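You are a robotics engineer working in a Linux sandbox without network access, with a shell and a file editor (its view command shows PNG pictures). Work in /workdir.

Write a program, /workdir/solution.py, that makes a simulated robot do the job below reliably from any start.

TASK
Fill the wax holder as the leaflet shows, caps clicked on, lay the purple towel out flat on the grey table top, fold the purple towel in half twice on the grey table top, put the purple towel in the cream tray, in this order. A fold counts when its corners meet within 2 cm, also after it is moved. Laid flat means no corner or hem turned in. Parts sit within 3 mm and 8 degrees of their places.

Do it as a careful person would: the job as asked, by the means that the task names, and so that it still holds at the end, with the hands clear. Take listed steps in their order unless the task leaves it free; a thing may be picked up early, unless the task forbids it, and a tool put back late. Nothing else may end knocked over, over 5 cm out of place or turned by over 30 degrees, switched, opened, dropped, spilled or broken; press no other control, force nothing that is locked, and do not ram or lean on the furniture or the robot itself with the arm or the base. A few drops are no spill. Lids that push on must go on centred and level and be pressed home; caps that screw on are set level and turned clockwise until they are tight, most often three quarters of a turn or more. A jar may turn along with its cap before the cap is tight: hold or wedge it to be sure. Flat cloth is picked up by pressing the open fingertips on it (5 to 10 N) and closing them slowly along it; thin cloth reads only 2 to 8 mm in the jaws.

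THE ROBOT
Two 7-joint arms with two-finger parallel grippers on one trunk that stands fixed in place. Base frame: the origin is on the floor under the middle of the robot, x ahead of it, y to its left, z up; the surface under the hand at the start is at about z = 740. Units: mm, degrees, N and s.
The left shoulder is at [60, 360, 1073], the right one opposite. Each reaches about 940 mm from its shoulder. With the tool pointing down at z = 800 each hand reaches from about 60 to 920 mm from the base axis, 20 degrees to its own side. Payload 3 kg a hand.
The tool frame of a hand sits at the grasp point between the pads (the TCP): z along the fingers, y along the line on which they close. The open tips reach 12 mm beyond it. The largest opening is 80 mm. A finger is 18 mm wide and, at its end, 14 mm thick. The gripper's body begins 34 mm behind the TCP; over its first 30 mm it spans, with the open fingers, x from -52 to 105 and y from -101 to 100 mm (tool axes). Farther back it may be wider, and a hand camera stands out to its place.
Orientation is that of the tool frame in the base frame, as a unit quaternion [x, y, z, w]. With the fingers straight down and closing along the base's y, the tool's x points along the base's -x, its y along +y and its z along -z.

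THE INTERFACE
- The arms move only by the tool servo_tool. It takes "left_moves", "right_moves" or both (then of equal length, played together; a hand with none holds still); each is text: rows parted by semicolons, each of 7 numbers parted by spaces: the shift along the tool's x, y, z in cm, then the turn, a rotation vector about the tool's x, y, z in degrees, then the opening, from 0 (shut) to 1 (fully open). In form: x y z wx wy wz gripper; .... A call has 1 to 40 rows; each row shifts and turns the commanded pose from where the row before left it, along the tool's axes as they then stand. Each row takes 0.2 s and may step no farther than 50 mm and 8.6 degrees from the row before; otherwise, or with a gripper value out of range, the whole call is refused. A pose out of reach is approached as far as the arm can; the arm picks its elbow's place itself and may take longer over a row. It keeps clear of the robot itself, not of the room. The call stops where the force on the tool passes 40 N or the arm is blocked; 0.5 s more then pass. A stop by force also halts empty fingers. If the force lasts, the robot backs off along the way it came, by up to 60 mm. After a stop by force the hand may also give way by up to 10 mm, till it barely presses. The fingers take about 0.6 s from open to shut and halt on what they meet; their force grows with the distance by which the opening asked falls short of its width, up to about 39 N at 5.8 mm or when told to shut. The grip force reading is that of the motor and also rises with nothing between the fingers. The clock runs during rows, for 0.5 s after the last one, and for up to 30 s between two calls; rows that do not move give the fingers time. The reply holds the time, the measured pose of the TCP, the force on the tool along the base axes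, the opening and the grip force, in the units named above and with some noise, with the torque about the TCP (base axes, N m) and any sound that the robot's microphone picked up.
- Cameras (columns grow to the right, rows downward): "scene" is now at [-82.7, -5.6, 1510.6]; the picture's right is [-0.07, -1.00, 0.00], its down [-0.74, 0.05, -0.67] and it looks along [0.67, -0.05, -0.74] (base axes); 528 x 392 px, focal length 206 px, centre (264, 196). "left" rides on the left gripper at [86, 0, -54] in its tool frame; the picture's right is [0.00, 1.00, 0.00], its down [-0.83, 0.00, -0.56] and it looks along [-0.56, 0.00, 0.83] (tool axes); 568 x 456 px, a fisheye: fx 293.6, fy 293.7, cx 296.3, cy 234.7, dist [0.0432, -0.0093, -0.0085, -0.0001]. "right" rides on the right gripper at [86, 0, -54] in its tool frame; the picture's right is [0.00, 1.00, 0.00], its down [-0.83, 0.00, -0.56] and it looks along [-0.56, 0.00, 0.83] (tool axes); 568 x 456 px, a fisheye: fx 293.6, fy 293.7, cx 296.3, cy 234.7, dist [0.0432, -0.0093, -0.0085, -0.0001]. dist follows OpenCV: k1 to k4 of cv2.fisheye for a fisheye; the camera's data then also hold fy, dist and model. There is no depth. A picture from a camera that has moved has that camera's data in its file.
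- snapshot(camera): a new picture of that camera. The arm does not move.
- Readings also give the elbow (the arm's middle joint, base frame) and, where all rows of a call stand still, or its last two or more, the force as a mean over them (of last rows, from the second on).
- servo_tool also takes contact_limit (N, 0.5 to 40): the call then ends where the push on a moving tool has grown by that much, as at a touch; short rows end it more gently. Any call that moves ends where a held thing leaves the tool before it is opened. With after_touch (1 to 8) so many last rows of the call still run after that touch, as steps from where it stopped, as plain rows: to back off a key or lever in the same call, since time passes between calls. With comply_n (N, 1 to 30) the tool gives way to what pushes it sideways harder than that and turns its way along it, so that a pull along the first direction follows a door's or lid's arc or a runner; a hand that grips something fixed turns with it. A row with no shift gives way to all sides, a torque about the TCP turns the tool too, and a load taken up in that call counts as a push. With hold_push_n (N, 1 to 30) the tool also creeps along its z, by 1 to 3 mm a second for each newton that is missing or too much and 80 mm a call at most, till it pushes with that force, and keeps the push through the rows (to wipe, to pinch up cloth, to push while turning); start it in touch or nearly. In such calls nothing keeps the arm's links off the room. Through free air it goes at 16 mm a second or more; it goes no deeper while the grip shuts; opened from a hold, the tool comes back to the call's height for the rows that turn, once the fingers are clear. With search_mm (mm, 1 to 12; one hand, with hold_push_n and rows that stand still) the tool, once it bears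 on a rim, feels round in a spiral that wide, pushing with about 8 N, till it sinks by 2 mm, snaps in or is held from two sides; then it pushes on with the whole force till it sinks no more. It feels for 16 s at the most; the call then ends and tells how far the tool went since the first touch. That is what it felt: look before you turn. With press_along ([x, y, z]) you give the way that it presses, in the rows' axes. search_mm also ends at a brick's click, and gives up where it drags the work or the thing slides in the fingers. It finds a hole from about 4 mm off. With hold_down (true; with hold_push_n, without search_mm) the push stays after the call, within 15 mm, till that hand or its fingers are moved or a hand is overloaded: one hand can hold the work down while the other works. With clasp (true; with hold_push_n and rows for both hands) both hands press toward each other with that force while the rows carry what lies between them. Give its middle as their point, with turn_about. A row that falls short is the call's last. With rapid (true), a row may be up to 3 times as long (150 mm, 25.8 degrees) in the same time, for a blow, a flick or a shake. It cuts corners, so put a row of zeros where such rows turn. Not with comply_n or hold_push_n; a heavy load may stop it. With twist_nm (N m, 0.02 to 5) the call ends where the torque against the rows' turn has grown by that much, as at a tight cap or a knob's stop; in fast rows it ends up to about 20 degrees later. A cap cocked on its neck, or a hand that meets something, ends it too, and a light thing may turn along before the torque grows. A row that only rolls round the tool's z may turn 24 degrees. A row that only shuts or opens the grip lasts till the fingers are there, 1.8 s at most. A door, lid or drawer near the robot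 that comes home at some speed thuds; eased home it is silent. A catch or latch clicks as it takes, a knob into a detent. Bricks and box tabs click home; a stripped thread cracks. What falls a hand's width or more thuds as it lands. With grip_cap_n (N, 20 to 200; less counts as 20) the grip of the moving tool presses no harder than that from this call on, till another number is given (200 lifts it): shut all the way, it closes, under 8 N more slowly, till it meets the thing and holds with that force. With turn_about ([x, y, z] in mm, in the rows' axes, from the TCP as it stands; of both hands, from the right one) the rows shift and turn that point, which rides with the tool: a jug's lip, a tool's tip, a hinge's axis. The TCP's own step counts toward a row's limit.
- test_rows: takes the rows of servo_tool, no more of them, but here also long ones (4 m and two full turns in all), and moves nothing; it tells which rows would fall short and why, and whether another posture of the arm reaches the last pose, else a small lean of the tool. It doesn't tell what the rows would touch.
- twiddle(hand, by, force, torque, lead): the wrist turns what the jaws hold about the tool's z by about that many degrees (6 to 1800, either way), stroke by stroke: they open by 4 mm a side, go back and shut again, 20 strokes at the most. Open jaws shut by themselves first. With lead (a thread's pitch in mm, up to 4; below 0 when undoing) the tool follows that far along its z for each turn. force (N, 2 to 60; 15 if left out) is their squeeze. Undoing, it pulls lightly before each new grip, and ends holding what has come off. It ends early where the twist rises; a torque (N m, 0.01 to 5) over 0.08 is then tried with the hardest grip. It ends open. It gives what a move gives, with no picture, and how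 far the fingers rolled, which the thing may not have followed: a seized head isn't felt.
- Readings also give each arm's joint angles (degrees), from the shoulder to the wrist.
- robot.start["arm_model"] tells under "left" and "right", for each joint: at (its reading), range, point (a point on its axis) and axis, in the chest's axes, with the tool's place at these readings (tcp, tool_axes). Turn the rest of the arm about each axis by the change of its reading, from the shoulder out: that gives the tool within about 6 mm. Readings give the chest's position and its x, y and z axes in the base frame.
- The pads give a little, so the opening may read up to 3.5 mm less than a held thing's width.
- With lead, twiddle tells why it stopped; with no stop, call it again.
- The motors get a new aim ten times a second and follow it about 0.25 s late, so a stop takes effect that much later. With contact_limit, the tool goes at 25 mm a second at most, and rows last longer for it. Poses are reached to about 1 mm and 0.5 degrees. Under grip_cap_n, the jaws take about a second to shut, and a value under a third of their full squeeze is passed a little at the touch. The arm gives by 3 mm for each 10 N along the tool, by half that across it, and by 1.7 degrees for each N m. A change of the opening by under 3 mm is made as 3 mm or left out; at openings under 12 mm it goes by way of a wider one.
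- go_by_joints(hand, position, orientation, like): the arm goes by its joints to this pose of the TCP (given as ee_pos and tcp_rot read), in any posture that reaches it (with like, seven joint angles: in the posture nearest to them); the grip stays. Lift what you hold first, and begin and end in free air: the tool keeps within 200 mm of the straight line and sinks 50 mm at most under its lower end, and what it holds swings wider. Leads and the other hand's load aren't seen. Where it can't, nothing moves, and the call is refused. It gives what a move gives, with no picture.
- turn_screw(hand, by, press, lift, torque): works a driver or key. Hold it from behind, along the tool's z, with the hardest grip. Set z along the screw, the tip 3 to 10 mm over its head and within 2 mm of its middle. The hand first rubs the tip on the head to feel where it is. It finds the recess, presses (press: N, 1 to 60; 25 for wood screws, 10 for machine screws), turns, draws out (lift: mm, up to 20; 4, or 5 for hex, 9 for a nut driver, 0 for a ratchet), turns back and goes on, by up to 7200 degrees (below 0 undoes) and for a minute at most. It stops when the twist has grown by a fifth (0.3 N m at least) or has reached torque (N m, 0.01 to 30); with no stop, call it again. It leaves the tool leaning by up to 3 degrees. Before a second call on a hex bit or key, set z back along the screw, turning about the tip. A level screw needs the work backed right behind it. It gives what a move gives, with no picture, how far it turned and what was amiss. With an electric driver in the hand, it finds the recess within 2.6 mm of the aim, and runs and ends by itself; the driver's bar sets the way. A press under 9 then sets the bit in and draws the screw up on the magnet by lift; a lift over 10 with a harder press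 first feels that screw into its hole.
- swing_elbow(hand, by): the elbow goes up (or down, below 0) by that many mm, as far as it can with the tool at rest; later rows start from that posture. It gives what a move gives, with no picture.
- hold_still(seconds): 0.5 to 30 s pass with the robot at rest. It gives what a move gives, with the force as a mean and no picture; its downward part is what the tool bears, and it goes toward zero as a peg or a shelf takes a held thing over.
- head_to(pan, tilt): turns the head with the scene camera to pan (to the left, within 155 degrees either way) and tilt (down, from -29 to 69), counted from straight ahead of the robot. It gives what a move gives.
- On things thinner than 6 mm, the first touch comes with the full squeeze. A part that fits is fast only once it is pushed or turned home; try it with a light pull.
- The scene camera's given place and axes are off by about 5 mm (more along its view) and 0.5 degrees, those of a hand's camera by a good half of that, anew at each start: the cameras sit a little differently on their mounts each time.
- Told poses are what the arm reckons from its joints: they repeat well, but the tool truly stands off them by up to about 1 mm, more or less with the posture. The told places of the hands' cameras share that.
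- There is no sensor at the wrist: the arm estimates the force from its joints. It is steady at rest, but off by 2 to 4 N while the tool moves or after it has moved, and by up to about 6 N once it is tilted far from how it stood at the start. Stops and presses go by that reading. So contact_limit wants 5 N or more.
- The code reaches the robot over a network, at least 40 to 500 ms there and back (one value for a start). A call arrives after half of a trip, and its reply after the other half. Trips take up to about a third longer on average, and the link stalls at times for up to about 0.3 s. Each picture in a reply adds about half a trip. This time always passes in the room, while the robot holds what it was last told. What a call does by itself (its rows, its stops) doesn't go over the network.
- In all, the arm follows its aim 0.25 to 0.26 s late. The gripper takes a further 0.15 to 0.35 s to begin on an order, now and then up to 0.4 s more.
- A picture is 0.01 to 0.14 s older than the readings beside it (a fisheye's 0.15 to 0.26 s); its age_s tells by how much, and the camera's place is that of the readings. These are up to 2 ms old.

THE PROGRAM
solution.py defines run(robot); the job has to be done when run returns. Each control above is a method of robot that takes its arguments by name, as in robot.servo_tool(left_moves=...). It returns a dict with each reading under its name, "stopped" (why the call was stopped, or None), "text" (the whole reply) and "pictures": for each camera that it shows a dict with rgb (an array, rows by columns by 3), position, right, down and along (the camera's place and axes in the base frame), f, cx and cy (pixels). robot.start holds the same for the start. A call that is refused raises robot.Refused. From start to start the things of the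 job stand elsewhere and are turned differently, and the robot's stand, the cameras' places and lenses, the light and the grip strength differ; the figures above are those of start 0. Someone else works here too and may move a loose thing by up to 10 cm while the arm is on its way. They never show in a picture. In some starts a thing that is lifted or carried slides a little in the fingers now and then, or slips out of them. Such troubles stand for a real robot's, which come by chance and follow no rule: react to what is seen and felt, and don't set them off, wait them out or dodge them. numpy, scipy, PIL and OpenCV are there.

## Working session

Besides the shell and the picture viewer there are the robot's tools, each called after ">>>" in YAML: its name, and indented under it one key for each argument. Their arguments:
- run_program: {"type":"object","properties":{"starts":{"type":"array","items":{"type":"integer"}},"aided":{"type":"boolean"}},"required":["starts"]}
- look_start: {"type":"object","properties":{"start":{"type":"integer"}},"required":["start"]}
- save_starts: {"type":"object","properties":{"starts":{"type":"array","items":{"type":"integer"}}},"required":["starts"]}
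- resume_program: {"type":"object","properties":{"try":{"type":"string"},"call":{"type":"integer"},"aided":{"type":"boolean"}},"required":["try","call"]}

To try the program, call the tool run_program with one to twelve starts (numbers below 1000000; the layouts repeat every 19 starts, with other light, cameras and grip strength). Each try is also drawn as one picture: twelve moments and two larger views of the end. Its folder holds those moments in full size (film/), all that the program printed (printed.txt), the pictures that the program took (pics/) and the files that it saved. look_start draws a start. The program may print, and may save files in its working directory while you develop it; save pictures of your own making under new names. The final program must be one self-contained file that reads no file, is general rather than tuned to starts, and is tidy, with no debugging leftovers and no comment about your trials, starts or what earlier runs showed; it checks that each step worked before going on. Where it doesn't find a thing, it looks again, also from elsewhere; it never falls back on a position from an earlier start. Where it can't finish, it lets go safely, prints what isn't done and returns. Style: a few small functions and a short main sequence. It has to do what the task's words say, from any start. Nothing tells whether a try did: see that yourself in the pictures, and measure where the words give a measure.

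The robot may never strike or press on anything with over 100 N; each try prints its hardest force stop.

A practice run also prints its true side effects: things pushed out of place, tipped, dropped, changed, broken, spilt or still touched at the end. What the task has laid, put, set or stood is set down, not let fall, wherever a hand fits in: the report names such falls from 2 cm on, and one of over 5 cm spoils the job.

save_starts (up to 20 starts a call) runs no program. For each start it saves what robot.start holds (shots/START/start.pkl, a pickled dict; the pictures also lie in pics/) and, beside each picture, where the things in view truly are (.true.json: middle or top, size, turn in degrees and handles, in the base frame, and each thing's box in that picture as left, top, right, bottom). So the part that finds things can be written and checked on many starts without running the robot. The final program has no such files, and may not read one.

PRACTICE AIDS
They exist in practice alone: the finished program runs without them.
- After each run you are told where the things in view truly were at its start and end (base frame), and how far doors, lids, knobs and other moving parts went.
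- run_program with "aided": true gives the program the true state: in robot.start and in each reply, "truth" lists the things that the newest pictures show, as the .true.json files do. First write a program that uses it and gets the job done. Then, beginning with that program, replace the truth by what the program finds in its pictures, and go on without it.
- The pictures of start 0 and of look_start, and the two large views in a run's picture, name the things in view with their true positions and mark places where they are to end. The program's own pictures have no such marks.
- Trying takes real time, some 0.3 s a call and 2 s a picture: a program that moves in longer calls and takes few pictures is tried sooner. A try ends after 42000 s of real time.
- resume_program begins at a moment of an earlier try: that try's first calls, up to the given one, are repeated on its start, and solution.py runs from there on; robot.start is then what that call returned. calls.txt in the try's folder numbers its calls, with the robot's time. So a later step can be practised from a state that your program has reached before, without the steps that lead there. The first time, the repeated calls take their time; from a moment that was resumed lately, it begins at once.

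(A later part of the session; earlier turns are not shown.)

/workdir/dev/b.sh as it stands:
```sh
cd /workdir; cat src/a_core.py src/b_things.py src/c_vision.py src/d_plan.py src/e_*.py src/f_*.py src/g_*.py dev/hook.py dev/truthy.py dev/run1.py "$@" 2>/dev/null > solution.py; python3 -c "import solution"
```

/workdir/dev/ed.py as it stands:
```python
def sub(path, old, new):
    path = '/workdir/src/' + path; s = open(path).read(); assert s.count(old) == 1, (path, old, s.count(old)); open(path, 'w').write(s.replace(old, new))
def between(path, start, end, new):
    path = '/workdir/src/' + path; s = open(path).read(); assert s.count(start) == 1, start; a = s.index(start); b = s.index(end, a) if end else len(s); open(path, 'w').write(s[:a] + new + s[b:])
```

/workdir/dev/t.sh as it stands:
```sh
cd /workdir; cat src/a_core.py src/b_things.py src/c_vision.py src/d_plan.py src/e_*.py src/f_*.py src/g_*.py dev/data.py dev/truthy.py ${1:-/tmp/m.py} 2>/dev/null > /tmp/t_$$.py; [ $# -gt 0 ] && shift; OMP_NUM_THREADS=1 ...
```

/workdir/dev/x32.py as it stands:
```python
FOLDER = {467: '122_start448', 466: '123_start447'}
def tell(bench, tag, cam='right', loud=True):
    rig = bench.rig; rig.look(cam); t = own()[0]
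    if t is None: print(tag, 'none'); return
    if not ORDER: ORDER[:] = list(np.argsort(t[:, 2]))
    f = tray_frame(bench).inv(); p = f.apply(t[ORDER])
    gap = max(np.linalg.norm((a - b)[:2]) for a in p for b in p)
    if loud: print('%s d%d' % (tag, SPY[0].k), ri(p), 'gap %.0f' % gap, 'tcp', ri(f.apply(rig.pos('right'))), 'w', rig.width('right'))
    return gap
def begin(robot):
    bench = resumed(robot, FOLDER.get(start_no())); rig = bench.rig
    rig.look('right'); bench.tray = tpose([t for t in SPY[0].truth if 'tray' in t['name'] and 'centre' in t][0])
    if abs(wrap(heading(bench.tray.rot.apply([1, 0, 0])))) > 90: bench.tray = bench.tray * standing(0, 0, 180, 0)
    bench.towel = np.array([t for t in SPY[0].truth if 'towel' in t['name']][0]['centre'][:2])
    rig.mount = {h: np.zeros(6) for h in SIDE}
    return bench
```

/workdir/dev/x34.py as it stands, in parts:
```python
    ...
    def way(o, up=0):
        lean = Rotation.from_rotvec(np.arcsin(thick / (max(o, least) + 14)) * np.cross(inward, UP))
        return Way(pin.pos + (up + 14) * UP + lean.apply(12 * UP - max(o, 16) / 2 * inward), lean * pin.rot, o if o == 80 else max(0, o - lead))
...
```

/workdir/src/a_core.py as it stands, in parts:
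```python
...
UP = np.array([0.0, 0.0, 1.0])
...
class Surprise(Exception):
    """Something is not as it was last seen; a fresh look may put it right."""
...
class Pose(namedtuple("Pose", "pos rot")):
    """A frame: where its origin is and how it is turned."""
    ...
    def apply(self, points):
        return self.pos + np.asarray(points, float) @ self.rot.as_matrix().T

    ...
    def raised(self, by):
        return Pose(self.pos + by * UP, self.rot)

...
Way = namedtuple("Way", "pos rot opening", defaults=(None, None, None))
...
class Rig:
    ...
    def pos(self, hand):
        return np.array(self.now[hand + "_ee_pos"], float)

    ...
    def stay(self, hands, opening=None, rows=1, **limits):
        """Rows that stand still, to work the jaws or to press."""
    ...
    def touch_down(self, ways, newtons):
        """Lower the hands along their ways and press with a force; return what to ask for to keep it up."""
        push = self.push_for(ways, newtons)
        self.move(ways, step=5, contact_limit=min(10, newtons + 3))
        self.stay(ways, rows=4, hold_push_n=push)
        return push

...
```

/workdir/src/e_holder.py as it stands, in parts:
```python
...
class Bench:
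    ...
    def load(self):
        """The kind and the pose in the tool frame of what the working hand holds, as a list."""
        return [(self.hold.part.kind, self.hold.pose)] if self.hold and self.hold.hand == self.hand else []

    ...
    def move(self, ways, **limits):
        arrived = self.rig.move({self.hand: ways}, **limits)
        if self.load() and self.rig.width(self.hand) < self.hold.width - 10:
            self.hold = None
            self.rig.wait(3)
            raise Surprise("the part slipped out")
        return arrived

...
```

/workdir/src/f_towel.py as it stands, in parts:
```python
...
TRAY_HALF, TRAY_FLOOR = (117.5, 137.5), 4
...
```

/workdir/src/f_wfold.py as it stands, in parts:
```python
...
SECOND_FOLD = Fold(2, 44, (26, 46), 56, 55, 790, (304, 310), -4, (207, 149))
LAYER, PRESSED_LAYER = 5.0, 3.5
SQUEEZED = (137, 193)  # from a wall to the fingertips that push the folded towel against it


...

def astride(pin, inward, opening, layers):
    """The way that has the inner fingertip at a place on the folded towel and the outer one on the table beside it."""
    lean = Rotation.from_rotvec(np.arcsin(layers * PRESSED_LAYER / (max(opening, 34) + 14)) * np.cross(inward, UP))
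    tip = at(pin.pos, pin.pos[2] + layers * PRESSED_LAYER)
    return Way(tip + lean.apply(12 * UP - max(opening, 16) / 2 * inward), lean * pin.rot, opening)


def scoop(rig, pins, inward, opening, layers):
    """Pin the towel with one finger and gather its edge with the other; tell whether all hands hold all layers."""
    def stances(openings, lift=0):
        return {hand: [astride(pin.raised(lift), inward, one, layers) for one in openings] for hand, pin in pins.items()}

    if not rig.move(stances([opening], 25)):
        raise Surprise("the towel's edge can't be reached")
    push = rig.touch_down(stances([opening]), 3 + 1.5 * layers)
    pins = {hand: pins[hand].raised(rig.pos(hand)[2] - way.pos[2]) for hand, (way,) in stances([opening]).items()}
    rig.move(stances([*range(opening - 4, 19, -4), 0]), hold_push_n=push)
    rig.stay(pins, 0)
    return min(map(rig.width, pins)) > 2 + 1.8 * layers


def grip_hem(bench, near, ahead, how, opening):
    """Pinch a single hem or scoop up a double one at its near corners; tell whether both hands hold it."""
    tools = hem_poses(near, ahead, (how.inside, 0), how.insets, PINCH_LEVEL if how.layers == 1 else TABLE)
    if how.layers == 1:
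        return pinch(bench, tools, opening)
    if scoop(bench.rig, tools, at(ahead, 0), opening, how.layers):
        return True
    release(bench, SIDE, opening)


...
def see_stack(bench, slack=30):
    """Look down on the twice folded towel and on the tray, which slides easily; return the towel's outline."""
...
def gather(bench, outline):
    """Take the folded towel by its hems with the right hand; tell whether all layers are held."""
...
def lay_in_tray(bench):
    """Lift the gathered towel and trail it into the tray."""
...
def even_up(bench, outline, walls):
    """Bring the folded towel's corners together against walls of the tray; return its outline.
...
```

```bash
cd /workdir && PYTHONPATH=dev python3 - <<'E'
from ed import *
sub('f_wfold.py', 'LAYER, PRESSED_LAYER = 5.0, 3.5\n', 'LAYER = 5.0\nPRESSED = {2: 7.0, 4: 11.0}  # the thickness of so many layers under a fingertip that pins them\n')
between('f_wfold.py', 'def astride(', 'def grip_hem(', '''def astride(pin, inward, opening, layers):
    """The pose that has the inner fingertip at a place on the folded towel and the outer one on the table beside it."""
    lean = Rotation.from_rotvec(np.arcsin(PRESSED[layers] / (max(opening, 34) + 14)) * np.cross(inward, UP))
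    return Pose(pin.pos + PRESSED[layers] * UP + lean.apply(12 * UP - max(opening, 16) / 2 * inward), lean * pin.rot)


def scoop(rig, pins, inward, opening, layers):
    """Pin the towel with one finger and gather its edge with the other; tell whether all hands hold all layers.

    The jaws lag behind the arm, so they get their orders a row early.
    """
    def stances(openings, lift=0, early=0):
        return {hand: [Way(*astride(pin.raised(lift), inward, one, layers), max(0, one - early)) for one in openings]
                for hand, pin in pins.items()}

    if not rig.move(stances([opening], 25)):
        raise Surprise("the towel's edge can't be reached")
    push = rig.touch_down(stances([opening]), 1 + 2.5 * layers)
    pins = {hand: pins[hand].raised(rig.pos(hand)[2] - way.pos[2]) for hand, (way,) in stances([opening]).items()}
    rig.move(stances([*range(opening - 4, 19, -4), 0], early=4), hold_push_n=push)
    rig.stay(pins, 0)
    return min(map(rig.width, pins)) > 2 + 1.8 * layers


''')
E
sed -n 26,56p src/f_wfold.py; grep -n PRESSED src/*.py
cat > dev/x35.py <<'E'
def run(robot):
    bench = begin(robot); tell(bench, 'start'); o = see_stack(bench)
    print(gather(bench, o)); tell(bench, 'scooped'); lay_in_tray(bench); o = see_stack(bench, 16); tell(bench, 'laid')
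    even_up(bench, o, [(axis, TRAY_HALF[axis] - 3) for axis in (1, 0)]); tell(bench, 'end')
E
sh dev/b.sh dev/tw.py dev/fl.py dev/x32.py dev/x35.py
```

```text
    left, right = (corners_in(towel_outline([bench.rig.look(hand)], bench.towel, layers * LAYER)) for hand in SIDE)
    return np.array([left[0], right[1], right[2], left[3]])


def astride(pin, inward, opening, layers):
    """The pose that has the inner fingertip at a place on the folded towel and the outer one on the table beside it."""
    lean = Rotation.from_rotvec(np.arcsin(PRESSED[layers] / (max(opening, 34) + 14)) * np.cross(inward, UP))
    return Pose(pin.pos + PRESSED[layers] * UP + lean.apply(12 * UP - max(opening, 16) / 2 * inward), lean * pin.rot)


def scoop(rig, pins, inward, opening, layers):
    """Pin the towel with one finger and gather its edge with the other; tell whether all hands hold all layers.

    The jaws lag behind the arm, so they get their orders a row early.
    """
    def stances(openings, lift=0, early=0):
        return {hand: [Way(*astride(pin.raised(lift), inward, one, layers), max(0, one - early)) for one in openings]
                for hand, pin in pins.items()}

    if not rig.move(stances([opening], 25)):
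        raise Surprise("the towel's edge can't be reached")
    push = rig.touch_down(stances([opening]), 1 + 2.5 * layers)
    pins = {hand: pins[hand].raised(rig.pos(hand)[2] - way.pos[2]) for hand, (way,) in stances([opening]).items()}
    rig.move(stances([*range(opening - 4, 19, -4), 0], early=4), hold_push_n=push)
    rig.stay(pins, 0)
    return min(map(rig.width, pins)) > 2 + 1.8 * layers


def grip_hem(bench, near, ahead, how, opening):
    """Pinch a single hem or scoop up a double one at its near corners; tell whether both hands hold it."""
    tools = hem_poses(near, ahead, (how.inside, 0), how.insets, PINCH_LEVEL if how.layers == 1 else TABLE)
src/f_wfold.py:13:PRESSED = {2: 7.0, 4: 11.0}  # the thickness of so many layers under a fingertip that pins them
src/f_wfold.py:32:    lean = Rotation.from_rotvec(np.arcsin(PRESSED[layers] / (max(opening, 34) + 14)) * np.cross(inward, UP))
src/f_wfold.py:33:    return Pose(pin.pos + PRESSED[layers] * UP + lean.apply(12 * UP - max(opening, 16) / 2 * inward), lean * pin.rot)
```

>>> resume_program:
  try: "125_start467"
  call: 628
  aided: true

```text
start 467: the program ran to its end; ended at 1346 s after 77 calls; force stops 0; side effects: none; picture: runs/132_start467/film.png
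truly, at the start (base frame, mm): wooden holder middle [577.0, 380.0, 757.0], turned 74.0 degrees; yellow wax cartridge middle [858.0, 294.0, 800.0], turned -14.0 degrees; pink wax cartridge middle [631.0, 234.0, 800.0], turned 77.0 degrees; green oil bottle middle [624.0, 553.0, 788.0], turned 77.0 degrees; blue talc shaker middle [530.0, 542.0, 780.0], turned -76.0 degrees; cartridge cap middle [865.0, 204.0, 753.0], turned 161.0 degrees; cartridge cap middle [693.0, 381.0, 753.0], turned 106.0 degrees; talc cap middle [780.0, 394.0, 748.0], turned -166.0 degrees; purple towel middle [600.0, 13.0, 767.0], its own corners [[545.0, -63.0, 743.0], [637.0, 16.0, 742.0], [686.0, 141.0, 756.0], [466.0, 31.0, 745.0]], 27% lying open; grey table top top [810.0, 50.0, 740.0], turned -90.0 degrees; cream tray inside top [615.0, -285.0, 744.0], turned -90.0 degrees; cream tray middle [615.0, -285.0, 754.0], turned -90.0 degrees
truly, at the end (base frame, mm): wooden holder middle [578.0, 380.0, 757.0], turned 74.0 degrees; yellow wax cartridge middle [538.0, 354.0, 806.0], turned -106.0 degrees; pink wax cartridge middle [558.0, 424.0, 806.0], turned 74.0 degrees; green oil bottle middle [593.0, 338.0, 794.0], turned 16.0 degrees; blue talc shaker middle [613.0, 408.0, 786.0], turned -150.0 degrees; cartridge cap middle [538.0, 354.0, 859.0], turned -105.0 degrees; cartridge cap middle [558.0, 424.0, 859.0], turned 74.0 degrees; talc cap middle [613.0, 408.0, 825.0], turned 163.0 degrees; purple towel middle [648.0, -338.0, 758.0], its own corners [[729.0, -411.0, 747.0], [743.0, -401.0, 783.0], [735.0, -411.0, 755.0], [737.0, -407.0, 750.0]], 25% lying open; grey table top top [810.0, 50.0, 740.0], turned -90.0 degrees; cream tray inside top [617.0, -296.0, 744.0], turned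 -92.0 degrees; cream tray middle [617.0, -296.0, 754.0], turned -92.0 degrees
start d2 [[-125,90,3],[-120,88,4],[-120,90,11],[-132,90,41]] gap 12 tcp [-192,-4,220] w 80.0
r12  gather at call 7
True
scooped d5 [[-136,52,7],[-132,65,27],[-122,64,40],[-134,49,62]] gap 19 tcp [-171,36,22] w 14.4
r30 laid d7 [[80,78,7],[84,88,11],[93,86,14],[66,99,31]] gap 30 tcp [0,-2,220] w 80.0
s30 s21 s21 s19 s18 s17 end d14 [[109,111,7],[105,119,10],[109,117,15],[99,125,43]] gap 17 tcp [41,30,220] w 79.8
```

```bash
cd /workdir && sh dev/t.sh dev/dry.py 2>&1 | tail -3; cat src/*.py > solution.py && python3 -c "import solution" && cp solution.py bak/solution_133.py && cp -r src bak/src_133; cat > dev/gaps.py <<'E'
import sys, ast, numpy as np
for l in sys.stdin:
    n, c = l.split(None, 1); c = np.array(ast.literal_eval(c.strip()))
    print(n, round(max(np.linalg.norm((a - b)[:2]) for a in c for b in c), 1), round(max(np.linalg.norm(a - b) for a in c for b in c), 1))
E
```

```text
dry ok 148
dry ok 148
```

>>> run_program:
  starts: [470,471,472,473,474,475,476,477,478,479,480,481]

```text
start 470: the program ran to its end; ended at 1110 s after 473 calls; force stops 0; side effects: none; picture: runs/133_start470/film.png
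truly, at the start (base frame, mm): wooden holder middle [586.0, 277.0, 757.0], turned 114.0 degrees; yellow wax cartridge middle [762.0, 263.0, 800.0], turned -47.0 degrees; pink wax cartridge middle [824.0, 201.0, 800.0], turned -55.0 degrees; green oil bottle middle [738.0, 435.0, 788.0], turned -162.0 degrees; blue talc shaker middle [825.0, 86.0, 780.0], turned 164.0 degrees; cartridge cap middle [727.0, 370.0, 753.0], turned -108.0 degrees; cartridge cap middle [829.0, 363.0, 753.0], turned 154.0 degrees; talc cap middle [831.0, 450.0, 748.0], turned -161.0 degrees; purple towel middle [686.0, -42.0, 771.0], its own corners [[611.0, -94.0, 743.0], [719.0, -42.0, 744.0], [796.0, 65.0, 756.0], [555.0, -4.0, 745.0]], 26% lying open; grey table top top [810.0, 0.0, 740.0], turned -90.0 degrees; cream tray inside top [615.0, -335.0, 744.0], turned -90.0 degrees; cream tray middle [615.0, -335.0, 754.0], turned -90.0 degrees
truly, at the end (base frame, mm): wooden holder middle [586.0, 277.0, 757.0], turned 114.0 degrees; yellow wax cartridge middle [573.0, 231.0, 806.0], turned -66.0 degrees; pink wax cartridge middle [828.0, 212.0, 762.0], turned 134.0 degrees; green oil bottle middle [738.0, 435.0, 788.0], turned -162.0 degrees; blue talc shaker middle [825.0, 86.0, 780.0], turned 164.0 degrees; cartridge cap middle [727.0, 370.0, 753.0], turned -108.0 degrees; cartridge cap middle [829.0, 363.0, 753.0], turned 154.0 degrees; talc cap middle [831.0, 450.0, 748.0], turned -161.0 degrees; purple towel middle [686.0, -42.0, 771.0], its own corners [[611.0, -94.0, 743.0], [719.0, -42.0, 744.0], [796.0, 65.0, 756.0], [555.0, -4.0, 745.0]], 26% lying open; cream tray inside top [615.0, -335.0, 744.0], turned -90.0 degrees; cream tray middle [615.0, -335.0, 754.0], turned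 -90.0 degrees
looking again: the part slipped out
looking again: the pink cartridge had to be moved
looking again: the pink cartridge had to be moved
looking again: the pink cartridge had to be moved
looking again: the pink cartridge had to be moved
looking again: the pink cartridge had to be moved
looking again: the pink cartridge had to be moved
looking again: the pink cartridge had to be moved
looking again: the pink cartridge had to be moved
looking again: the pink cartridge had to be moved
looking again: the pink cartridge had to be moved
looking again: the pink cartridge had to be moved
the pink cartridge is not in its place; not done: fill the wax holder; lay out and fold the towel and put it in the tray

start 471: the program ran to its end; ended at 1526 s after 782 calls; force stops 0; side effects: none; picture: runs/133_start471/film.png
truly, at the start (base frame, mm): wooden holder middle [488.0, 534.0, 757.0], turned 6.0 degrees; yellow wax cartridge middle [601.0, 156.0, 800.0], turned 95.0 degrees; pink wax cartridge middle [708.0, 178.0, 800.0], turned -56.0 degrees; green oil bottle middle [731.0, 299.0, 788.0], turned -90.0 degrees; blue talc shaker middle [507.0, 294.0, 780.0], turned -31.0 degrees; cartridge cap middle [448.0, 148.0, 753.0], turned 111.0 degrees; cartridge cap middle [724.0, 395.0, 753.0], turned 7.0 degrees; talc cap middle [371.0, 171.0, 748.0], turned 47.0 degrees; purple towel middle [548.0, -29.0, 771.0], its own corners [[477.0, -81.0, 743.0], [580.0, -27.0, 744.0], [652.0, 86.0, 756.0], [416.0, -2.0, 743.0]], 25% lying open; grey table top top [660.0, 0.0, 740.0], turned -90.0 degrees; cream tray inside top [465.0, -335.0, 744.0], turned -90.0 degrees; cream tray middle [465.0, -335.0, 754.0], turned -90.0 degrees
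truly, at the end (base frame, mm): wooden holder middle [489.0, 534.0, 757.0], turned 6.0 degrees; yellow wax cartridge middle [451.0, 562.0, 806.0], turned -174.0 degrees; pink wax cartridge middle [522.0, 570.0, 806.0], turned 5.0 degrees; green oil bottle middle [456.0, 505.0, 794.0], turned 49.0 degrees; blue talc shaker middle [526.0, 512.0, 786.0], turned 110.0 degrees; cartridge cap middle [451.0, 562.0, 859.0], turned -174.0 degrees; cartridge cap middle [522.0, 570.0, 859.0], turned 5.0 degrees; talc cap middle [526.0, 512.0, 825.0], turned -176.0 degrees; purple towel middle [497.0, -382.0, 757.0], its own corners [[586.0, -452.0, 776.0], [591.0, -451.0, 747.0], [588.0, -453.0, 751.0], [589.0, -456.0, 756.0]], 25% lying open; grey table top top [660.0, 0.0, 740.0], turned -90.0 degrees; cream tray inside top [465.0, -342.0, 744.0], turned -91.0 degrees; cream tray middle [465.0, -342.0, 754.0], turned -91.0 degrees
looking again: the fold's corners don't meet
done

start 472: the program ran to its end; ended at 1667 s after 845 calls; force stops 0; side effects: none; picture: runs/133_start472/film.png
truly, at the start (base frame, mm): wooden holder middle [491.0, 331.0, 757.0], turned -71.0 degrees; yellow wax cartridge middle [765.0, -27.0, 800.0], turned -46.0 degrees; pink wax cartridge middle [678.0, 119.0, 800.0], turned 151.0 degrees; green oil bottle middle [637.0, 177.0, 788.0], turned -101.0 degrees; blue talc shaker middle [662.0, 259.0, 780.0], turned 113.0 degrees; cartridge cap middle [716.0, 429.0, 753.0], turned -41.0 degrees; cartridge cap middle [477.0, -1.0, 753.0], turned -114.0 degrees; talc cap middle [708.0, 345.0, 748.0], turned -82.0 degrees; purple towel middle [600.0, -143.0, 770.0], its own corners [[540.0, -206.0, 743.0], [637.0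, -144.0, 744.0], [697.0, -21.0, 756.0], [467.0, -140.0, 745.0]], 26% lying open; grey table top top [760.0, -100.0, 740.0], turned -90.0 degrees; cream tray inside top [565.0, -435.0, 744.0], turned -90.0 degrees; cream tray middle [565.0, -435.0, 754.0], turned -90.0 degrees; waxing leaflet middle [939.0, 70.0, 873.0], turned -99.0 degrees
truly, at the end (base frame, mm): wooden holder middle [492.0, 331.0, 757.0], turned -71.0 degrees; yellow wax cartridge middle [511.0, 376.0, 806.0], turned -71.0 degrees; pink wax cartridge middle [535.0, 307.0, 806.0], turned 109.0 degrees; green oil bottle middle [456.0, 357.0, 794.0], turned 5.0 degrees; blue talc shaker middle [480.0, 288.0, 786.0], turned -85.0 degrees; cartridge cap middle [511.0, 376.0, 859.0], turned -71.0 degrees; cartridge cap middle [535.0, 307.0, 859.0], turned -71.0 degrees; talc cap middle [480.0, 288.0, 825.0], turned -20.0 degrees; purple towel middle [596.0, -481.0, 757.0], its own corners [[688.0, -551.0, 757.0], [694.0, -550.0, 752.0], [693.0, -545.0, 747.0], [694.0, -551.0, 765.0]], 26% lying open; grey table top top [760.0, -100.0, 740.0], turned -90.0 degrees; cream tray inside top [565.0, -438.0, 744.0], turned -90.0 degrees; cream tray middle [565.0, -438.0, 754.0], turned -90.0 degrees
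looking again: the talc cap is not in the jaws
looking again: the fold's corners don't meet
looking again: the towel's corner can't be taken
looking again: the towel's corner can't be taken
done

start 473: the program ran to its end; ended at 1273 s after 668 calls; force stops 0; side effects: none; picture: runs/133_start473/film.png
truly, at the start (base frame, mm): wooden holder middle [390.0, 395.0, 757.0], turned -79.0 degrees; yellow wax cartridge middle [565.0, 429.0, 800.0], turned 37.0 degrees; pink wax cartridge middle [734.0, 272.0, 800.0], turned 18.0 degrees; green oil bottle middle [482.0, 533.0, 788.0], turned 157.0 degrees; blue talc shaker middle [638.0, 353.0, 780.0], turned -110.0 degrees; cartridge cap middle [445.0, 213.0, 753.0], turned 32.0 degrees; cartridge cap middle [586.0, 519.0, 753.0], turned 112.0 degrees; talc cap middle [606.0, 244.0, 748.0], turned 23.0 degrees; purple towel middle [434.0, 56.0, 768.0], its own corners [[367.0, 1.0, 743.0], [471.0, 55.0, 743.0], [543.0, 165.0, 755.0], [302.0, 89.0, 743.0]], 26% lying open; grey table top top [660.0, 50.0, 740.0], turned -90.0 degrees; cream tray inside top [465.0, -285.0, 744.0], turned -90.0 degrees; cream tray middle [465.0, -285.0, 754.0], turned -90.0 degrees
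truly, at the end (base frame, mm): wooden holder middle [333.0, 421.0, 757.0], turned -97.0 degrees; yellow wax cartridge middle [369.0, 453.0, 806.0], turned -97.0 degrees; pink wax cartridge middle [361.0, 382.0, 806.0], turned -97.0 degrees; green oil bottle middle [312.0, 460.0, 794.0], turned 138.0 degrees; blue talc shaker middle [304.0, 388.0, 786.0], turned -58.0 degrees; cartridge cap middle [361.0, 382.0, 859.0], turned -97.0 degrees; cartridge cap middle [369.0, 453.0, 859.0], turned 84.0 degrees; talc cap middle [304.0, 388.0, 825.0], turned 117.0 degrees; purple towel middle [497.0, -338.0, 757.0], its own corners [[588.0, -407.0, 747.0], [591.0, -402.0, 749.0], [594.0, -396.0, 747.0], [588.0, -410.0, 771.0]], 25% lying open; grey table top top [660.0, 50.0, 740.0], turned -90.0 degrees; cream tray inside top [464.0, -292.0, 744.0], turned -91.0 degrees; cream tray middle [464.0, -292.0, 754.0], turned -91.0 degrees
looking again: the towel's corner can't be taken
looking again: the towel's corner can't be taken
done

start 474: the program ran to its end; ended at 579 s after 266 calls; force stops 0; side effects: wx honey cap on the floor; picture: runs/133_start474/film.png
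truly, at the start (base frame, mm): wooden holder middle [529.0, 262.0, 757.0], turned -86.0 degrees; yellow wax cartridge middle [725.0, 294.0, 800.0], turned 51.0 degrees; pink wax cartridge middle [637.0, 276.0, 800.0], turned 171.0 degrees; green oil bottle middle [719.0, 203.0, 788.0], turned -92.0 degrees; blue talc shaker middle [617.0, 386.0, 780.0], turned 29.0 degrees; cartridge cap middle [560.0, 499.0, 753.0], turned 79.0 degrees; cartridge cap middle [807.0, 379.0, 753.0], turned 153.0 degrees; talc cap middle [819.0, 246.0, 748.0], turned 23.0 degrees; purple towel middle [665.0, -8.0, 770.0], its own corners [[600.0, -74.0, 743.0], [696.0, -10.0, 743.0], [758.0, 114.0, 756.0], [535.0, 12.0, 747.0]], 26% lying open; grey table top top [810.0, 0.0, 740.0], turned -90.0 degrees; cream tray inside top [615.0, -335.0, 744.0], turned -90.0 degrees; cream tray middle [615.0, -335.0, 754.0], turned -90.0 degrees
truly, at the end (base frame, mm): wooden holder middle [529.0, 262.0, 757.0], turned -86.0 degrees; yellow wax cartridge middle [558.0, 299.0, 806.0], turned 94.0 degrees; pink wax cartridge middle [564.0, 228.0, 806.0], turned 94.0 degrees; green oil bottle middle [501.0, 296.0, 794.0], turned -41.0 degrees; blue talc shaker middle [507.0, 224.0, 786.0], turned 127.0 degrees; cartridge cap middle [807.0, 379.0, 753.0], turned 153.0 degrees; talc cap middle [507.0, 224.0, 825.0], turned 26.0 degrees; purple towel middle [665.0, -8.0, 770.0], its own corners [[600.0, -74.0, 743.0], [696.0, -10.0, 743.0], [758.0, 114.0, 756.0], [535.0, 12.0, 747.0]], 26% lying open; grey table top top [810.0, 0.0, 740.0], turned -90.0 degrees; cream tray inside top [615.0, -335.0, 744.0], turned -90.0 degrees; cream tray middle [615.0, -335.0, 754.0], turned -90.0 degrees
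looking again: the part slipped out
looking again: the part slipped out
the cartridge cap can't be found; not done: fill the wax holder; lay out and fold the towel and put it in the tray

start 475: the program ran to its end; ended at 891 s after 484 calls; force stops 0; side effects: none; picture: runs/133_start475/film.png
truly, at the start (base frame, mm): wooden holder middle [481.0, 319.0, 757.0], turned -90.0 degrees; yellow wax cartridge middle [759.0, 122.0, 800.0], turned 152.0 degrees; pink wax cartridge middle [592.0, 348.0, 800.0], turned -95.0 degrees; green oil bottle middle [751.0, 357.0, 788.0], turned -103.0 degrees; blue talc shaker middle [667.0, 192.0, 780.0], turned 85.0 degrees; cartridge cap middle [614.0, 282.0, 753.0], turned -4.0 degrees; cartridge cap middle [600.0, 142.0, 753.0], turned -19.0 degrees; talc cap middle [625.0, 460.0, 748.0], turned -159.0 degrees; purple towel middle [575.0, -109.0, 766.0], its own corners [[517.0, -181.0, 743.0], [609.0, -105.0, 742.0], [653.0, 21.0, 756.0], [438.0, -98.0, 744.0]], 27% lying open; grey table top top [760.0, -50.0, 740.0], turned -90.0 degrees; cream tray inside top [565.0, -385.0, 744.0], turned -90.0 degrees; cream tray middle [565.0, -385.0, 754.0], turned -90.0 degrees
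truly, at the end (base frame, mm): wooden holder middle [481.0, 319.0, 757.0], turned -90.0 degrees; yellow wax cartridge middle [514.0, 355.0, 806.0], turned 90.0 degrees; pink wax cartridge middle [514.0, 283.0, 806.0], turned -90.0 degrees; green oil bottle middle [455.0, 354.0, 794.0], turned -79.0 degrees; blue talc shaker middle [455.0, 283.0, 786.0], turned -172.0 degrees; cartridge cap middle [514.0, 355.0, 859.0], turned 90.0 degrees; cartridge cap middle [514.0, 283.0, 859.0], turned -90.0 degrees; talc cap middle [455.0, 283.0, 825.0], turned -35.0 degrees; purple towel middle [597.0, -432.0, 757.0], its own corners [[684.0, -502.0, 747.0], [685.0, -503.0, 752.0], [696.0, -495.0, 771.0], [696.0, -490.0, 747.0]], 25% lying open; grey table top top [760.0, -50.0, 740.0], turned -90.0 degrees; cream tray inside top [565.0, -389.0, 744.0], turned -91.0 degrees; cream tray middle [565.0, -389.0, 754.0], turned -91.0 degrees
done

start 476: the program ran to its end; ended at 1321 s after 721 calls; force stops 0; side effects: none; picture: runs/133_start476/film.png
truly, at the start (base frame, mm): wooden holder middle [591.0, 407.0, 757.0], turned 95.0 degrees; yellow wax cartridge middle [832.0, 237.0, 800.0], turned -114.0 degrees; pink wax cartridge middle [695.0, 198.0, 800.0], turned -141.0 degrees; green oil bottle middle [686.0, 539.0, 788.0], turned -173.0 degrees; blue talc shaker middle [603.0, 151.0, 780.0], turned 142.0 degrees; cartridge cap middle [750.0, 394.0, 753.0], turned 105.0 degrees; cartridge cap middle [776.0, 322.0, 753.0], turned -27.0 degrees; talc cap middle [920.0, 232.0, 748.0], turned 107.0 degrees; purple towel middle [679.0, -7.0, 767.0], its own corners [[595.0, -49.0, 743.0], [712.0, -18.0, 744.0], [817.0, 75.0, 755.0],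 [561.0, 55.0, 745.0]], 28% lying open; grey table top top [860.0, 0.0, 740.0], turned -90.0 degrees; cream tray inside top [665.0, -335.0, 744.0], turned -90.0 degrees; cream tray middle [665.0, -335.0, 754.0], turned -90.0 degrees
truly, at the end (base frame, mm): wooden holder middle [592.0, 407.0, 757.0], turned 95.0 degrees; yellow wax cartridge middle [564.0, 369.0, 806.0], turned -85.0 degrees; pink wax cartridge middle [557.0, 440.0, 806.0], turned -85.0 degrees; green oil bottle middle [620.0, 373.0, 794.0], turned 39.0 degrees; cartridge cap middle [557.0, 440.0, 859.0], turned 95.0 degrees; cartridge cap middle [564.0, 369.0, 859.0], turned -85.0 degrees; talc cap middle [615.0, 446.0, 825.0], turned -42.0 degrees; purple towel middle [696.0, -383.0, 756.0], its own corners [[788.0, -444.0, 773.0], [795.0, -443.0, 751.0], [790.0, -451.0, 752.0], [785.0, -453.0, 755.0]], 26% lying open; grey table top top [860.0, 0.0, 740.0], turned -90.0 degrees; cream tray inside top [664.0, -339.0, 744.0], turned -91.0 degrees; cream tray middle [664.0, -339.0, 754.0], turned -91.0 degrees
looking again: the towel's corner can't be taken
done

start 477: the program ran to its end; ended at 1606 s after 747 calls; force stops 0; side effects: none; picture: runs/133_start477/film.png
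truly, at the start (base frame, mm): wooden holder middle [316.0, 310.0, 757.0], turned -102.0 degrees; yellow wax cartridge middle [580.0, 12.0, 800.0], turned -19.0 degrees; pink wax cartridge middle [520.0, 346.0, 800.0], turned 45.0 degrees; green oil bottle middle [302.0, 458.0, 788.0], turned 22.0 degrees; blue talc shaker middle [502.0, 137.0, 780.0], turned 127.0 degrees; cartridge cap middle [447.0, 420.0, 753.0], turned -33.0 degrees; cartridge cap middle [296.0, 116.0, 753.0], turned -75.0 degrees; talc cap middle [617.0, 130.0, 748.0], turned -87.0 degrees; purple towel middle [391.0, -99.0, 769.0], its own corners [[330.0, -164.0, 743.0], [423.0, -90.0, 743.0], [477.0, 33.0, 752.0], [260.0, -73.0, 750.0]], 26% lying open; grey table top top [560.0, -50.0, 740.0], turned -90.0 degrees; cream tray inside top [365.0, -385.0, 744.0], turned -90.0 degrees; waxing leaflet middle [789.0, 75.0, 873.0], turned -94.0 degrees
truly, at the end (base frame, mm): wooden holder middle [316.0, 311.0, 757.0], turned -102.0 degrees; yellow wax cartridge middle [355.0, 341.0, 806.0], turned -102.0 degrees; pink wax cartridge middle [341.0, 268.0, 806.0], turned 78.0 degrees; green oil bottle middle [300.0, 352.0, 794.0], turned -8.0 degrees; blue talc shaker middle [284.0, 283.0, 786.0], turned 18.0 degrees; cartridge cap middle [355.0, 341.0, 859.0], turned 78.0 degrees; cartridge cap middle [341.0, 268.0, 859.0], turned 78.0 degrees; talc cap middle [284.0, 283.0, 825.0], turned -85.0 degrees; purple towel middle [396.0, -435.0, 757.0], its own corners [[489.0, -496.0, 747.0], [493.0, -496.0, 779.0], [493.0, -504.0, 752.0], [489.0, -504.0, 747.0]], 25% lying open; grey table top top [560.0, -50.0, 740.0], turned -90.0 degrees; cream tray inside top [364.0, -391.0, 744.0],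 turned -91.0 degrees; cream tray middle [364.0, -391.0, 754.0], turned -91.0 degrees
looking again: the part slipped out
looking again: the hand did not arrive
looking again: the part slipped out
looking again: the part slipped out
done

start 478: the program ran to its end; ended at 827 s after 453 calls; force stops 0; side effects: none; picture: runs/133_start478/film.png
truly, at the start (base frame, mm): wooden holder middle [683.0, 332.0, 757.0], turned 180.0 degrees; yellow wax cartridge middle [648.0, 213.0, 800.0], turned 64.0 degrees; pink wax cartridge middle [575.0, 416.0, 800.0], turned 74.0 degrees; green oil bottle middle [639.0, 540.0, 788.0], turned -2.0 degrees; blue talc shaker middle [744.0, 202.0, 780.0], turned -41.0 degrees; cartridge cap middle [826.0, 214.0, 753.0], turned -140.0 degrees; cartridge cap middle [563.0, 168.0, 753.0], turned -81.0 degrees; talc cap middle [824.0, 387.0, 748.0], turned 146.0 degrees; purple towel middle [628.0, -24.0, 770.0], its own corners [[558.0, -80.0, 743.0], [665.0, -28.0, 744.0], [741.0, 82.0, 754.0], [500.0, 17.0, 744.0]], 27% lying open; grey table top top [810.0, 0.0, 740.0], turned -90.0 degrees; cream tray inside top [615.0, -335.0, 744.0], turned -90.0 degrees; cream tray middle [615.0, -335.0, 754.0], turned -90.0 degrees
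truly, at the end (base frame, mm): wooden holder middle [683.0, 332.0, 757.0], turned 180.0 degrees; yellow wax cartridge middle [720.0, 299.0, 806.0], turned -180.0 degrees; pink wax cartridge middle [648.0, 300.0, 806.0], turned 0.0 degrees; green oil bottle middle [719.0, 357.0, 794.0], turned -58.0 degrees; blue talc shaker middle [647.0, 358.0, 786.0], turned 157.0 degrees; cartridge cap middle [720.0, 299.0, 859.0], turned 1.0 degrees; cartridge cap middle [648.0, 300.0, 859.0], turned 0.0 degrees; talc cap middle [647.0, 358.0, 825.0], turned -109.0 degrees; purple towel middle [646.0, -388.0, 756.0], its own corners [[743.0, -454.0, 747.0], [741.0, -450.0, 775.0], [738.0, -460.0, 754.0], [737.0, -458.0, 748.0]], 25% lying open; grey table top top [810.0, 0.0, 740.0], turned -90.0 degrees; cream tray inside top [614.0, -346.0, 744.0], turned -91.0 degrees; cream tray middle [614.0, -346.0, 754.0], turned -91.0 degrees
looking again: the part slipped out
done

start 479: the program ran to its end; ended at 1359 s after 597 calls; force stops 0; side effects: none; picture: runs/133_start479/film.png
truly, at the start (base frame, mm): wooden holder middle [592.0, 266.0, 757.0], turned 142.0 degrees; yellow wax cartridge middle [572.0, 105.0, 800.0], turned -87.0 degrees; pink wax cartridge middle [636.0, 99.0, 800.0], turned -173.0 degrees; green oil bottle middle [639.0, 435.0, 788.0], turned 152.0 degrees; blue talc shaker middle [881.0, 86.0, 780.0], turned -55.0 degrees; cartridge cap middle [744.0, 124.0, 753.0], turned 27.0 degrees; cartridge cap middle [737.0, 258.0, 753.0], turned -62.0 degrees; talc cap middle [808.0, 297.0, 748.0], turned 152.0 degrees; purple towel middle [643.0, -114.0, 770.0], its own corners [[589.0, -187.0, 743.0], [670.0, -99.0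, 743.0], [703.0, 32.0, 756.0], [521.0, -140.0, 743.0]], 25% lying open; grey table top top [810.0, -100.0, 740.0], turned -90.0 degrees; cream tray inside top [615.0, -435.0, 744.0], turned -90.0 degrees; cream tray middle [615.0, -435.0, 754.0], turned -90.0 degrees
truly, at the end (base frame, mm): wooden holder middle [592.0, 266.0, 757.0], turned 142.0 degrees; yellow wax cartridge middle [602.0, 219.0, 806.0], turned 142.0 degrees; pink wax cartridge middle [545.0, 263.0, 806.0], turned 142.0 degrees; green oil bottle middle [636.0, 264.0, 794.0], turned 62.0 degrees; blue talc shaker middle [581.0, 309.0, 786.0], turned 175.0 degrees; cartridge cap middle [602.0, 219.0, 859.0], turned 141.0 degrees; cartridge cap middle [545.0, 263.0, 859.0], turned -38.0 degrees; talc cap middle [581.0, 309.0, 825.0], turned 178.0 degrees; purple towel middle [648.0, -482.0, 757.0], its own corners [[746.0, -543.0, 778.0], [745.0, -548.0, 747.0], [744.0, -549.0, 752.0], [742.0, -552.0, 756.0]], 25% lying open; grey table top top [810.0, -100.0, 740.0], turned -90.0 degrees; cream tray inside top [615.0, -439.0, 744.0], turned -91.0 degrees; cream tray middle [615.0, -439.0, 754.0], turned -91.0 degrees
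done

start 480: the program ran to its end; ended at 1053 s after 535 calls; force stops 0; side effects: none; picture: runs/133_start480/film.png
truly, at the start (base frame, mm): wooden holder middle [491.0, 291.0, 757.0], turned -64.0 degrees; yellow wax cartridge middle [608.0, 157.0, 800.0], turned -6.0 degrees; pink wax cartridge middle [742.0, 61.0, 800.0], turned -97.0 degrees; green oil bottle middle [549.0, 69.0, 788.0], turned 17.0 degrees; blue talc shaker middle [415.0, 141.0, 780.0], turned -137.0 degrees; cartridge cap middle [674.0, 78.0, 753.0], turned -85.0 degrees; cartridge cap middle [629.0, 361.0, 753.0], turned 85.0 degrees; talc cap middle [809.0, 328.0, 748.0], turned -159.0 degrees; purple towel middle [550.0, -185.0, 767.0], its own corners [[502.0, -264.0, 743.0], [585.0, -186.0, 743.0], [636.0, -62.0, 755.0], [418.0, -161.0, 745.0]], 26% lying open; grey table top top [710.0, -150.0, 740.0], turned -90.0 degrees; cream tray inside top [515.0, -485.0, 744.0], turned -90.0 degrees; cream tray middle [515.0, -485.0, 754.0], turned -90.0 degrees
truly, at the end (base frame, mm): wooden holder middle [492.0, 291.0, 757.0], turned -64.0 degrees; yellow wax cartridge middle [506.0, 337.0, 806.0], turned -64.0 degrees; pink wax cartridge middle [537.0, 273.0, 806.0], turned -64.0 degrees; green oil bottle middle [453.0, 310.0, 794.0], turned 105.0 degrees; blue talc shaker middle [485.0, 246.0, 786.0], turned -44.0 degrees; cartridge cap middle [506.0, 337.0, 859.0], turned -64.0 degrees; cartridge cap middle [537.0, 273.0, 859.0], turned 116.0 degrees; talc cap middle [485.0, 246.0, 825.0], turned -56.0 degrees; purple towel middle [545.0, -532.0, 758.0], its own corners [[635.0, -600.0, 750.0], [639.0, -603.0, 755.0], [636.0, -595.0, 773.0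], [645.0, -593.0, 750.0]], 25% lying open; grey table top top [710.0, -150.0, 740.0], turned -90.0 degrees; cream tray inside top [515.0, -489.0, 744.0], turned -91.0 degrees; cream tray middle [515.0, -489.0, 754.0], turned -91.0 degrees
done

start 481: the program ran to its end; ended at 1436 s after 707 calls; force stops 0; side effects: none; picture: runs/133_start481/film.png
truly, at the start (base frame, mm): wooden holder middle [366.0, 387.0, 757.0], turned -90.0 degrees; yellow wax cartridge middle [550.0, 378.0, 800.0], turned 96.0 degrees; pink wax cartridge middle [376.0, 239.0, 800.0], turned 179.0 degrees; green oil bottle middle [644.0, 166.0, 788.0], turned 165.0 degrees; blue talc shaker middle [367.0, 534.0, 780.0], turned 45.0 degrees; cartridge cap middle [543.0, 235.0, 753.0], turned -35.0 degrees; cartridge cap middle [698.0, 281.0, 753.0], turned 116.0 degrees; talc cap middle [543.0, 552.0, 748.0], turned 67.0 degrees; purple towel middle [467.0, 20.0, 770.0], its own corners [[388.0, -28.0, 743.0], [499.0, 10.0, 744.0], [585.0, 123.0, 756.0], [338.0, 65.0, 746.0]], 26% lying open; grey table top top [660.0, 50.0, 740.0], turned -90.0 degrees; cream tray inside top [465.0, -285.0, 744.0], turned -90.0 degrees; cream tray middle [465.0, -285.0, 754.0], turned -90.0 degrees
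truly, at the end (base frame, mm): wooden holder middle [366.0, 388.0, 757.0], turned -90.0 degrees; yellow wax cartridge middle [399.0, 425.0, 806.0], turned 90.0 degrees; pink wax cartridge middle [399.0, 352.0, 806.0], turned 90.0 degrees; green oil bottle middle [340.0, 425.0, 794.0], turned -127.0 degrees; blue talc shaker middle [341.0, 353.0, 786.0], turned -12.0 degrees; cartridge cap middle [399.0, 352.0, 859.0], turned -91.0 degrees; cartridge cap middle [399.0, 425.0, 859.0], turned -90.0 degrees; talc cap middle [341.0, 353.0, 825.0], turned -71.0 degrees; purple towel middle [496.0, -331.0, 757.0], its own corners [[594.0, -396.0, 752.0], [591.0, -400.0, 753.0], [590.0, -394.0, 774.0], [595.0, -398.0, 747.0]], 25% lying open; grey table top top [660.0, 50.0, 740.0], turned -90.0 degrees; cream tray inside top [464.0, -287.0, 744.0], turned -90.0 degrees; cream tray middle [464.0, -287.0, 754.0], turned -90.0 degrees
done
```

```bash
cd /workdir && python3 dev/gaps.py <<'E'
471 [[586.0, -452.0, 776.0], [591.0, -451.0, 747.0], [588.0, -453.0, 751.0], [589.0, -456.0, 756.0]]
472 [[688.0, -551.0, 757.0], [694.0, -550.0, 752.0], [693.0, -545.0, 747.0], [694.0, -551.0, 765.0]]
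473 [[588.0, -407.0, 747.0], [591.0, -402.0, 749.0], [594.0, -396.0, 747.0], [588.0, -410.0, 771.0]]
475 [[684.0, -502.0, 747.0], [685.0, -503.0, 752.0], [696.0, -495.0, 771.0], [696.0, -490.0, 747.0]]
476 [[788.0, -444.0, 773.0], [795.0, -443.0, 751.0], [790.0, -451.0, 752.0], [785.0, -453.0, 755.0]]
477 [[489.0, -496.0, 747.0], [493.0, -496.0, 779.0], [493.0, -504.0, 752.0], [489.0, -504.0, 747.0]]
478 [[743.0, -454.0, 747.0], [741.0, -450.0, 775.0], [738.0, -460.0, 754.0], [737.0, -458.0, 748.0]]
479 [[746.0, -543.0, 778.0], [745.0, -548.0, 747.0], [744.0, -549.0, 752.0], [742.0, -552.0, 756.0]]
480 [[635.0, -600.0, 750.0], [639.0, -603.0, 755.0], [636.0, -595.0, 773.0], [645.0, -593.0, 750.0]]
481 [[594.0, -396.0, 752.0], [591.0, -400.0, 753.0], [590.0, -394.0, 774.0], [595.0, -398.0, 747.0]]
E
python3 - <<'E'
import glob,json,numpy as np
for r,a,b in (('133_start470',18,50),('133_start474',-56,-20)):
    fs = sorted(glob.glob('/workdir/runs/%s/pics/*.json'%r), key=lambda f: int(f.split('/')[-1].split('_')[0]))
    for i,f in list(enumerate(fs))[a:b]:
        j=json.load(open(f)); print(i, f.split('/')[-1][:-10], ','.join(map(str,np.round(j['position']).astype(int))), end='; ')
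    print('\n')
E
awk '$1>=75 && $1<=175' runs/133_start470/calls.txt | grep -v hold_ | awk '{printf "%s %s %s; ", $1,$2,substr($4,1,2)}'
```

```text
471 5.4 29.4
472 7.8 19.0
473 15.2 28.4
475 17.0 27.7
476 14.1 23.1
477 8.9 33.2
478 10.4 28.4
479 9.8 31.4
480 12.2 24.8
481 6.4 27.7
18 080 538,310,962; 19 085 772,275,937; 20 090 772,276,879; 21 097 471,331,1135; 22 100 644,381,1128; 23 104 681,269,1135; 24 107 763,311,1140; 25 111 560,589,1135; 26 114 441,155,1136; 27 118 574,18,1127; 28 121 718,181,1113; 29 125 625,342,1048; 30 128 512,290,1048; 31 138 472,332,1135; 32 141 644,380,1128; 33 144 681,270,1135; 34 148 762,311,1140; 35 151 561,590,1136; 36 154 441,155,1134; 37 158 574,19,1128; 38 161 719,180,1114; 39 167 626,342,1049; 40 170 514,291,1048; 41 179 472,332,1136; 42 183 644,381,1128; 43 186 680,271,1134; 44 189 762,310,1140; 45 192 560,589,1135; 46 196 442,155,1134; 47 199 574,19,1127; 48 202 719,180,1115; 49 205 626,342,1047; 

15 065 780,361,886; 16 070 552,385,1054; 17 073 552,387,927; 18 081 553,386,961; 19 086 568,287,965; 20 091 569,288,907; 21 096 559,295,1086; 22 099 559,297,948; 23 107 558,297,984; 24 112 626,486,872; 25 117 626,485,821; 26 122 406,217,1001; 27 125 407,217,861; 28 133 406,217,929; 29 140 679,279,921; 30 145 679,280,886; 31 149 414,311,1052; 32 152 414,312,926; 33 160 415,314,963; 34 165 738,206,832; 35 169 737,205,801; 36 174 431,171,974; 37 177 430,173,895; 38 186 429,173,955; 39 190 579,583,850; 40 195 577,583,810; 41 201 470,330,1134; 42 205 644,380,1129; 43 208 681,269,1135; 44 211 763,310,1140; 45 215 560,589,1135; 46 218 442,155,1134; 47 221 575,19,1128; 48 224 719,181,1114; 49 228 568,326,1048; 50 231 454,274,1048; 

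75 143.5 se; 77 144.7 sn; 78 147.3 se; 80 148.5 sn; 81 153.0 se; 83 154.2 sn; 84 158.3 se; 86 159.5 sn; 87 163.5 se; 89 164.7 sn; 90 168.6 se; 92 169.8 sn; 93 172.5 se; 95 173.7 sn; 96 177.5 se; 98 178.7 sn; 99 184.2 se; 101 185.4 sn; 102 190.1 se; 104 191.3 sn; 105 217.3 se; 106 220.2 se; 107 223.4 se; 108 224.8 se; 109 226.0 se; 110 232.0 se; 112 233.2 sn; 113 235.8 se; 115 237.0 sn; 116 241.5 se; 118 242.7 sn; 119 246.8 se; 121 248.0 sn; 122 252.1 se; 124 253.2 sn; 125 257.1 se; 127 258.3 sn; 128 261.0 se; 130 262.2 sn; 131 265.9 se; 133 267.1 sn; 134 271.6 se; 135 274.7 go; 136 279.9 se; 138 281.1 sn; 139 285.8 se; 141 286.9 sn; 142 311.9 se; 143 315.0 se; 144 316.8 se; 145 318.2 se; 146 319.4 se; 147 323.8 se; 149 325.0 sn; 150 327.8 se; 152 329.0 sn; 153 333.4 se; 155 334.6 sn; 156 338.7 se; 158 339.9 sn; 159 344.0 se; 161 345.2 sn; 162 349.1 se; 164 350.2 sn; 165 352.9 se; 167 354.1 sn; 168 357.9 se; 170 359.1 sn; 171 364.6 se; 173 365.8 sn; 174 370.5 se; 
```

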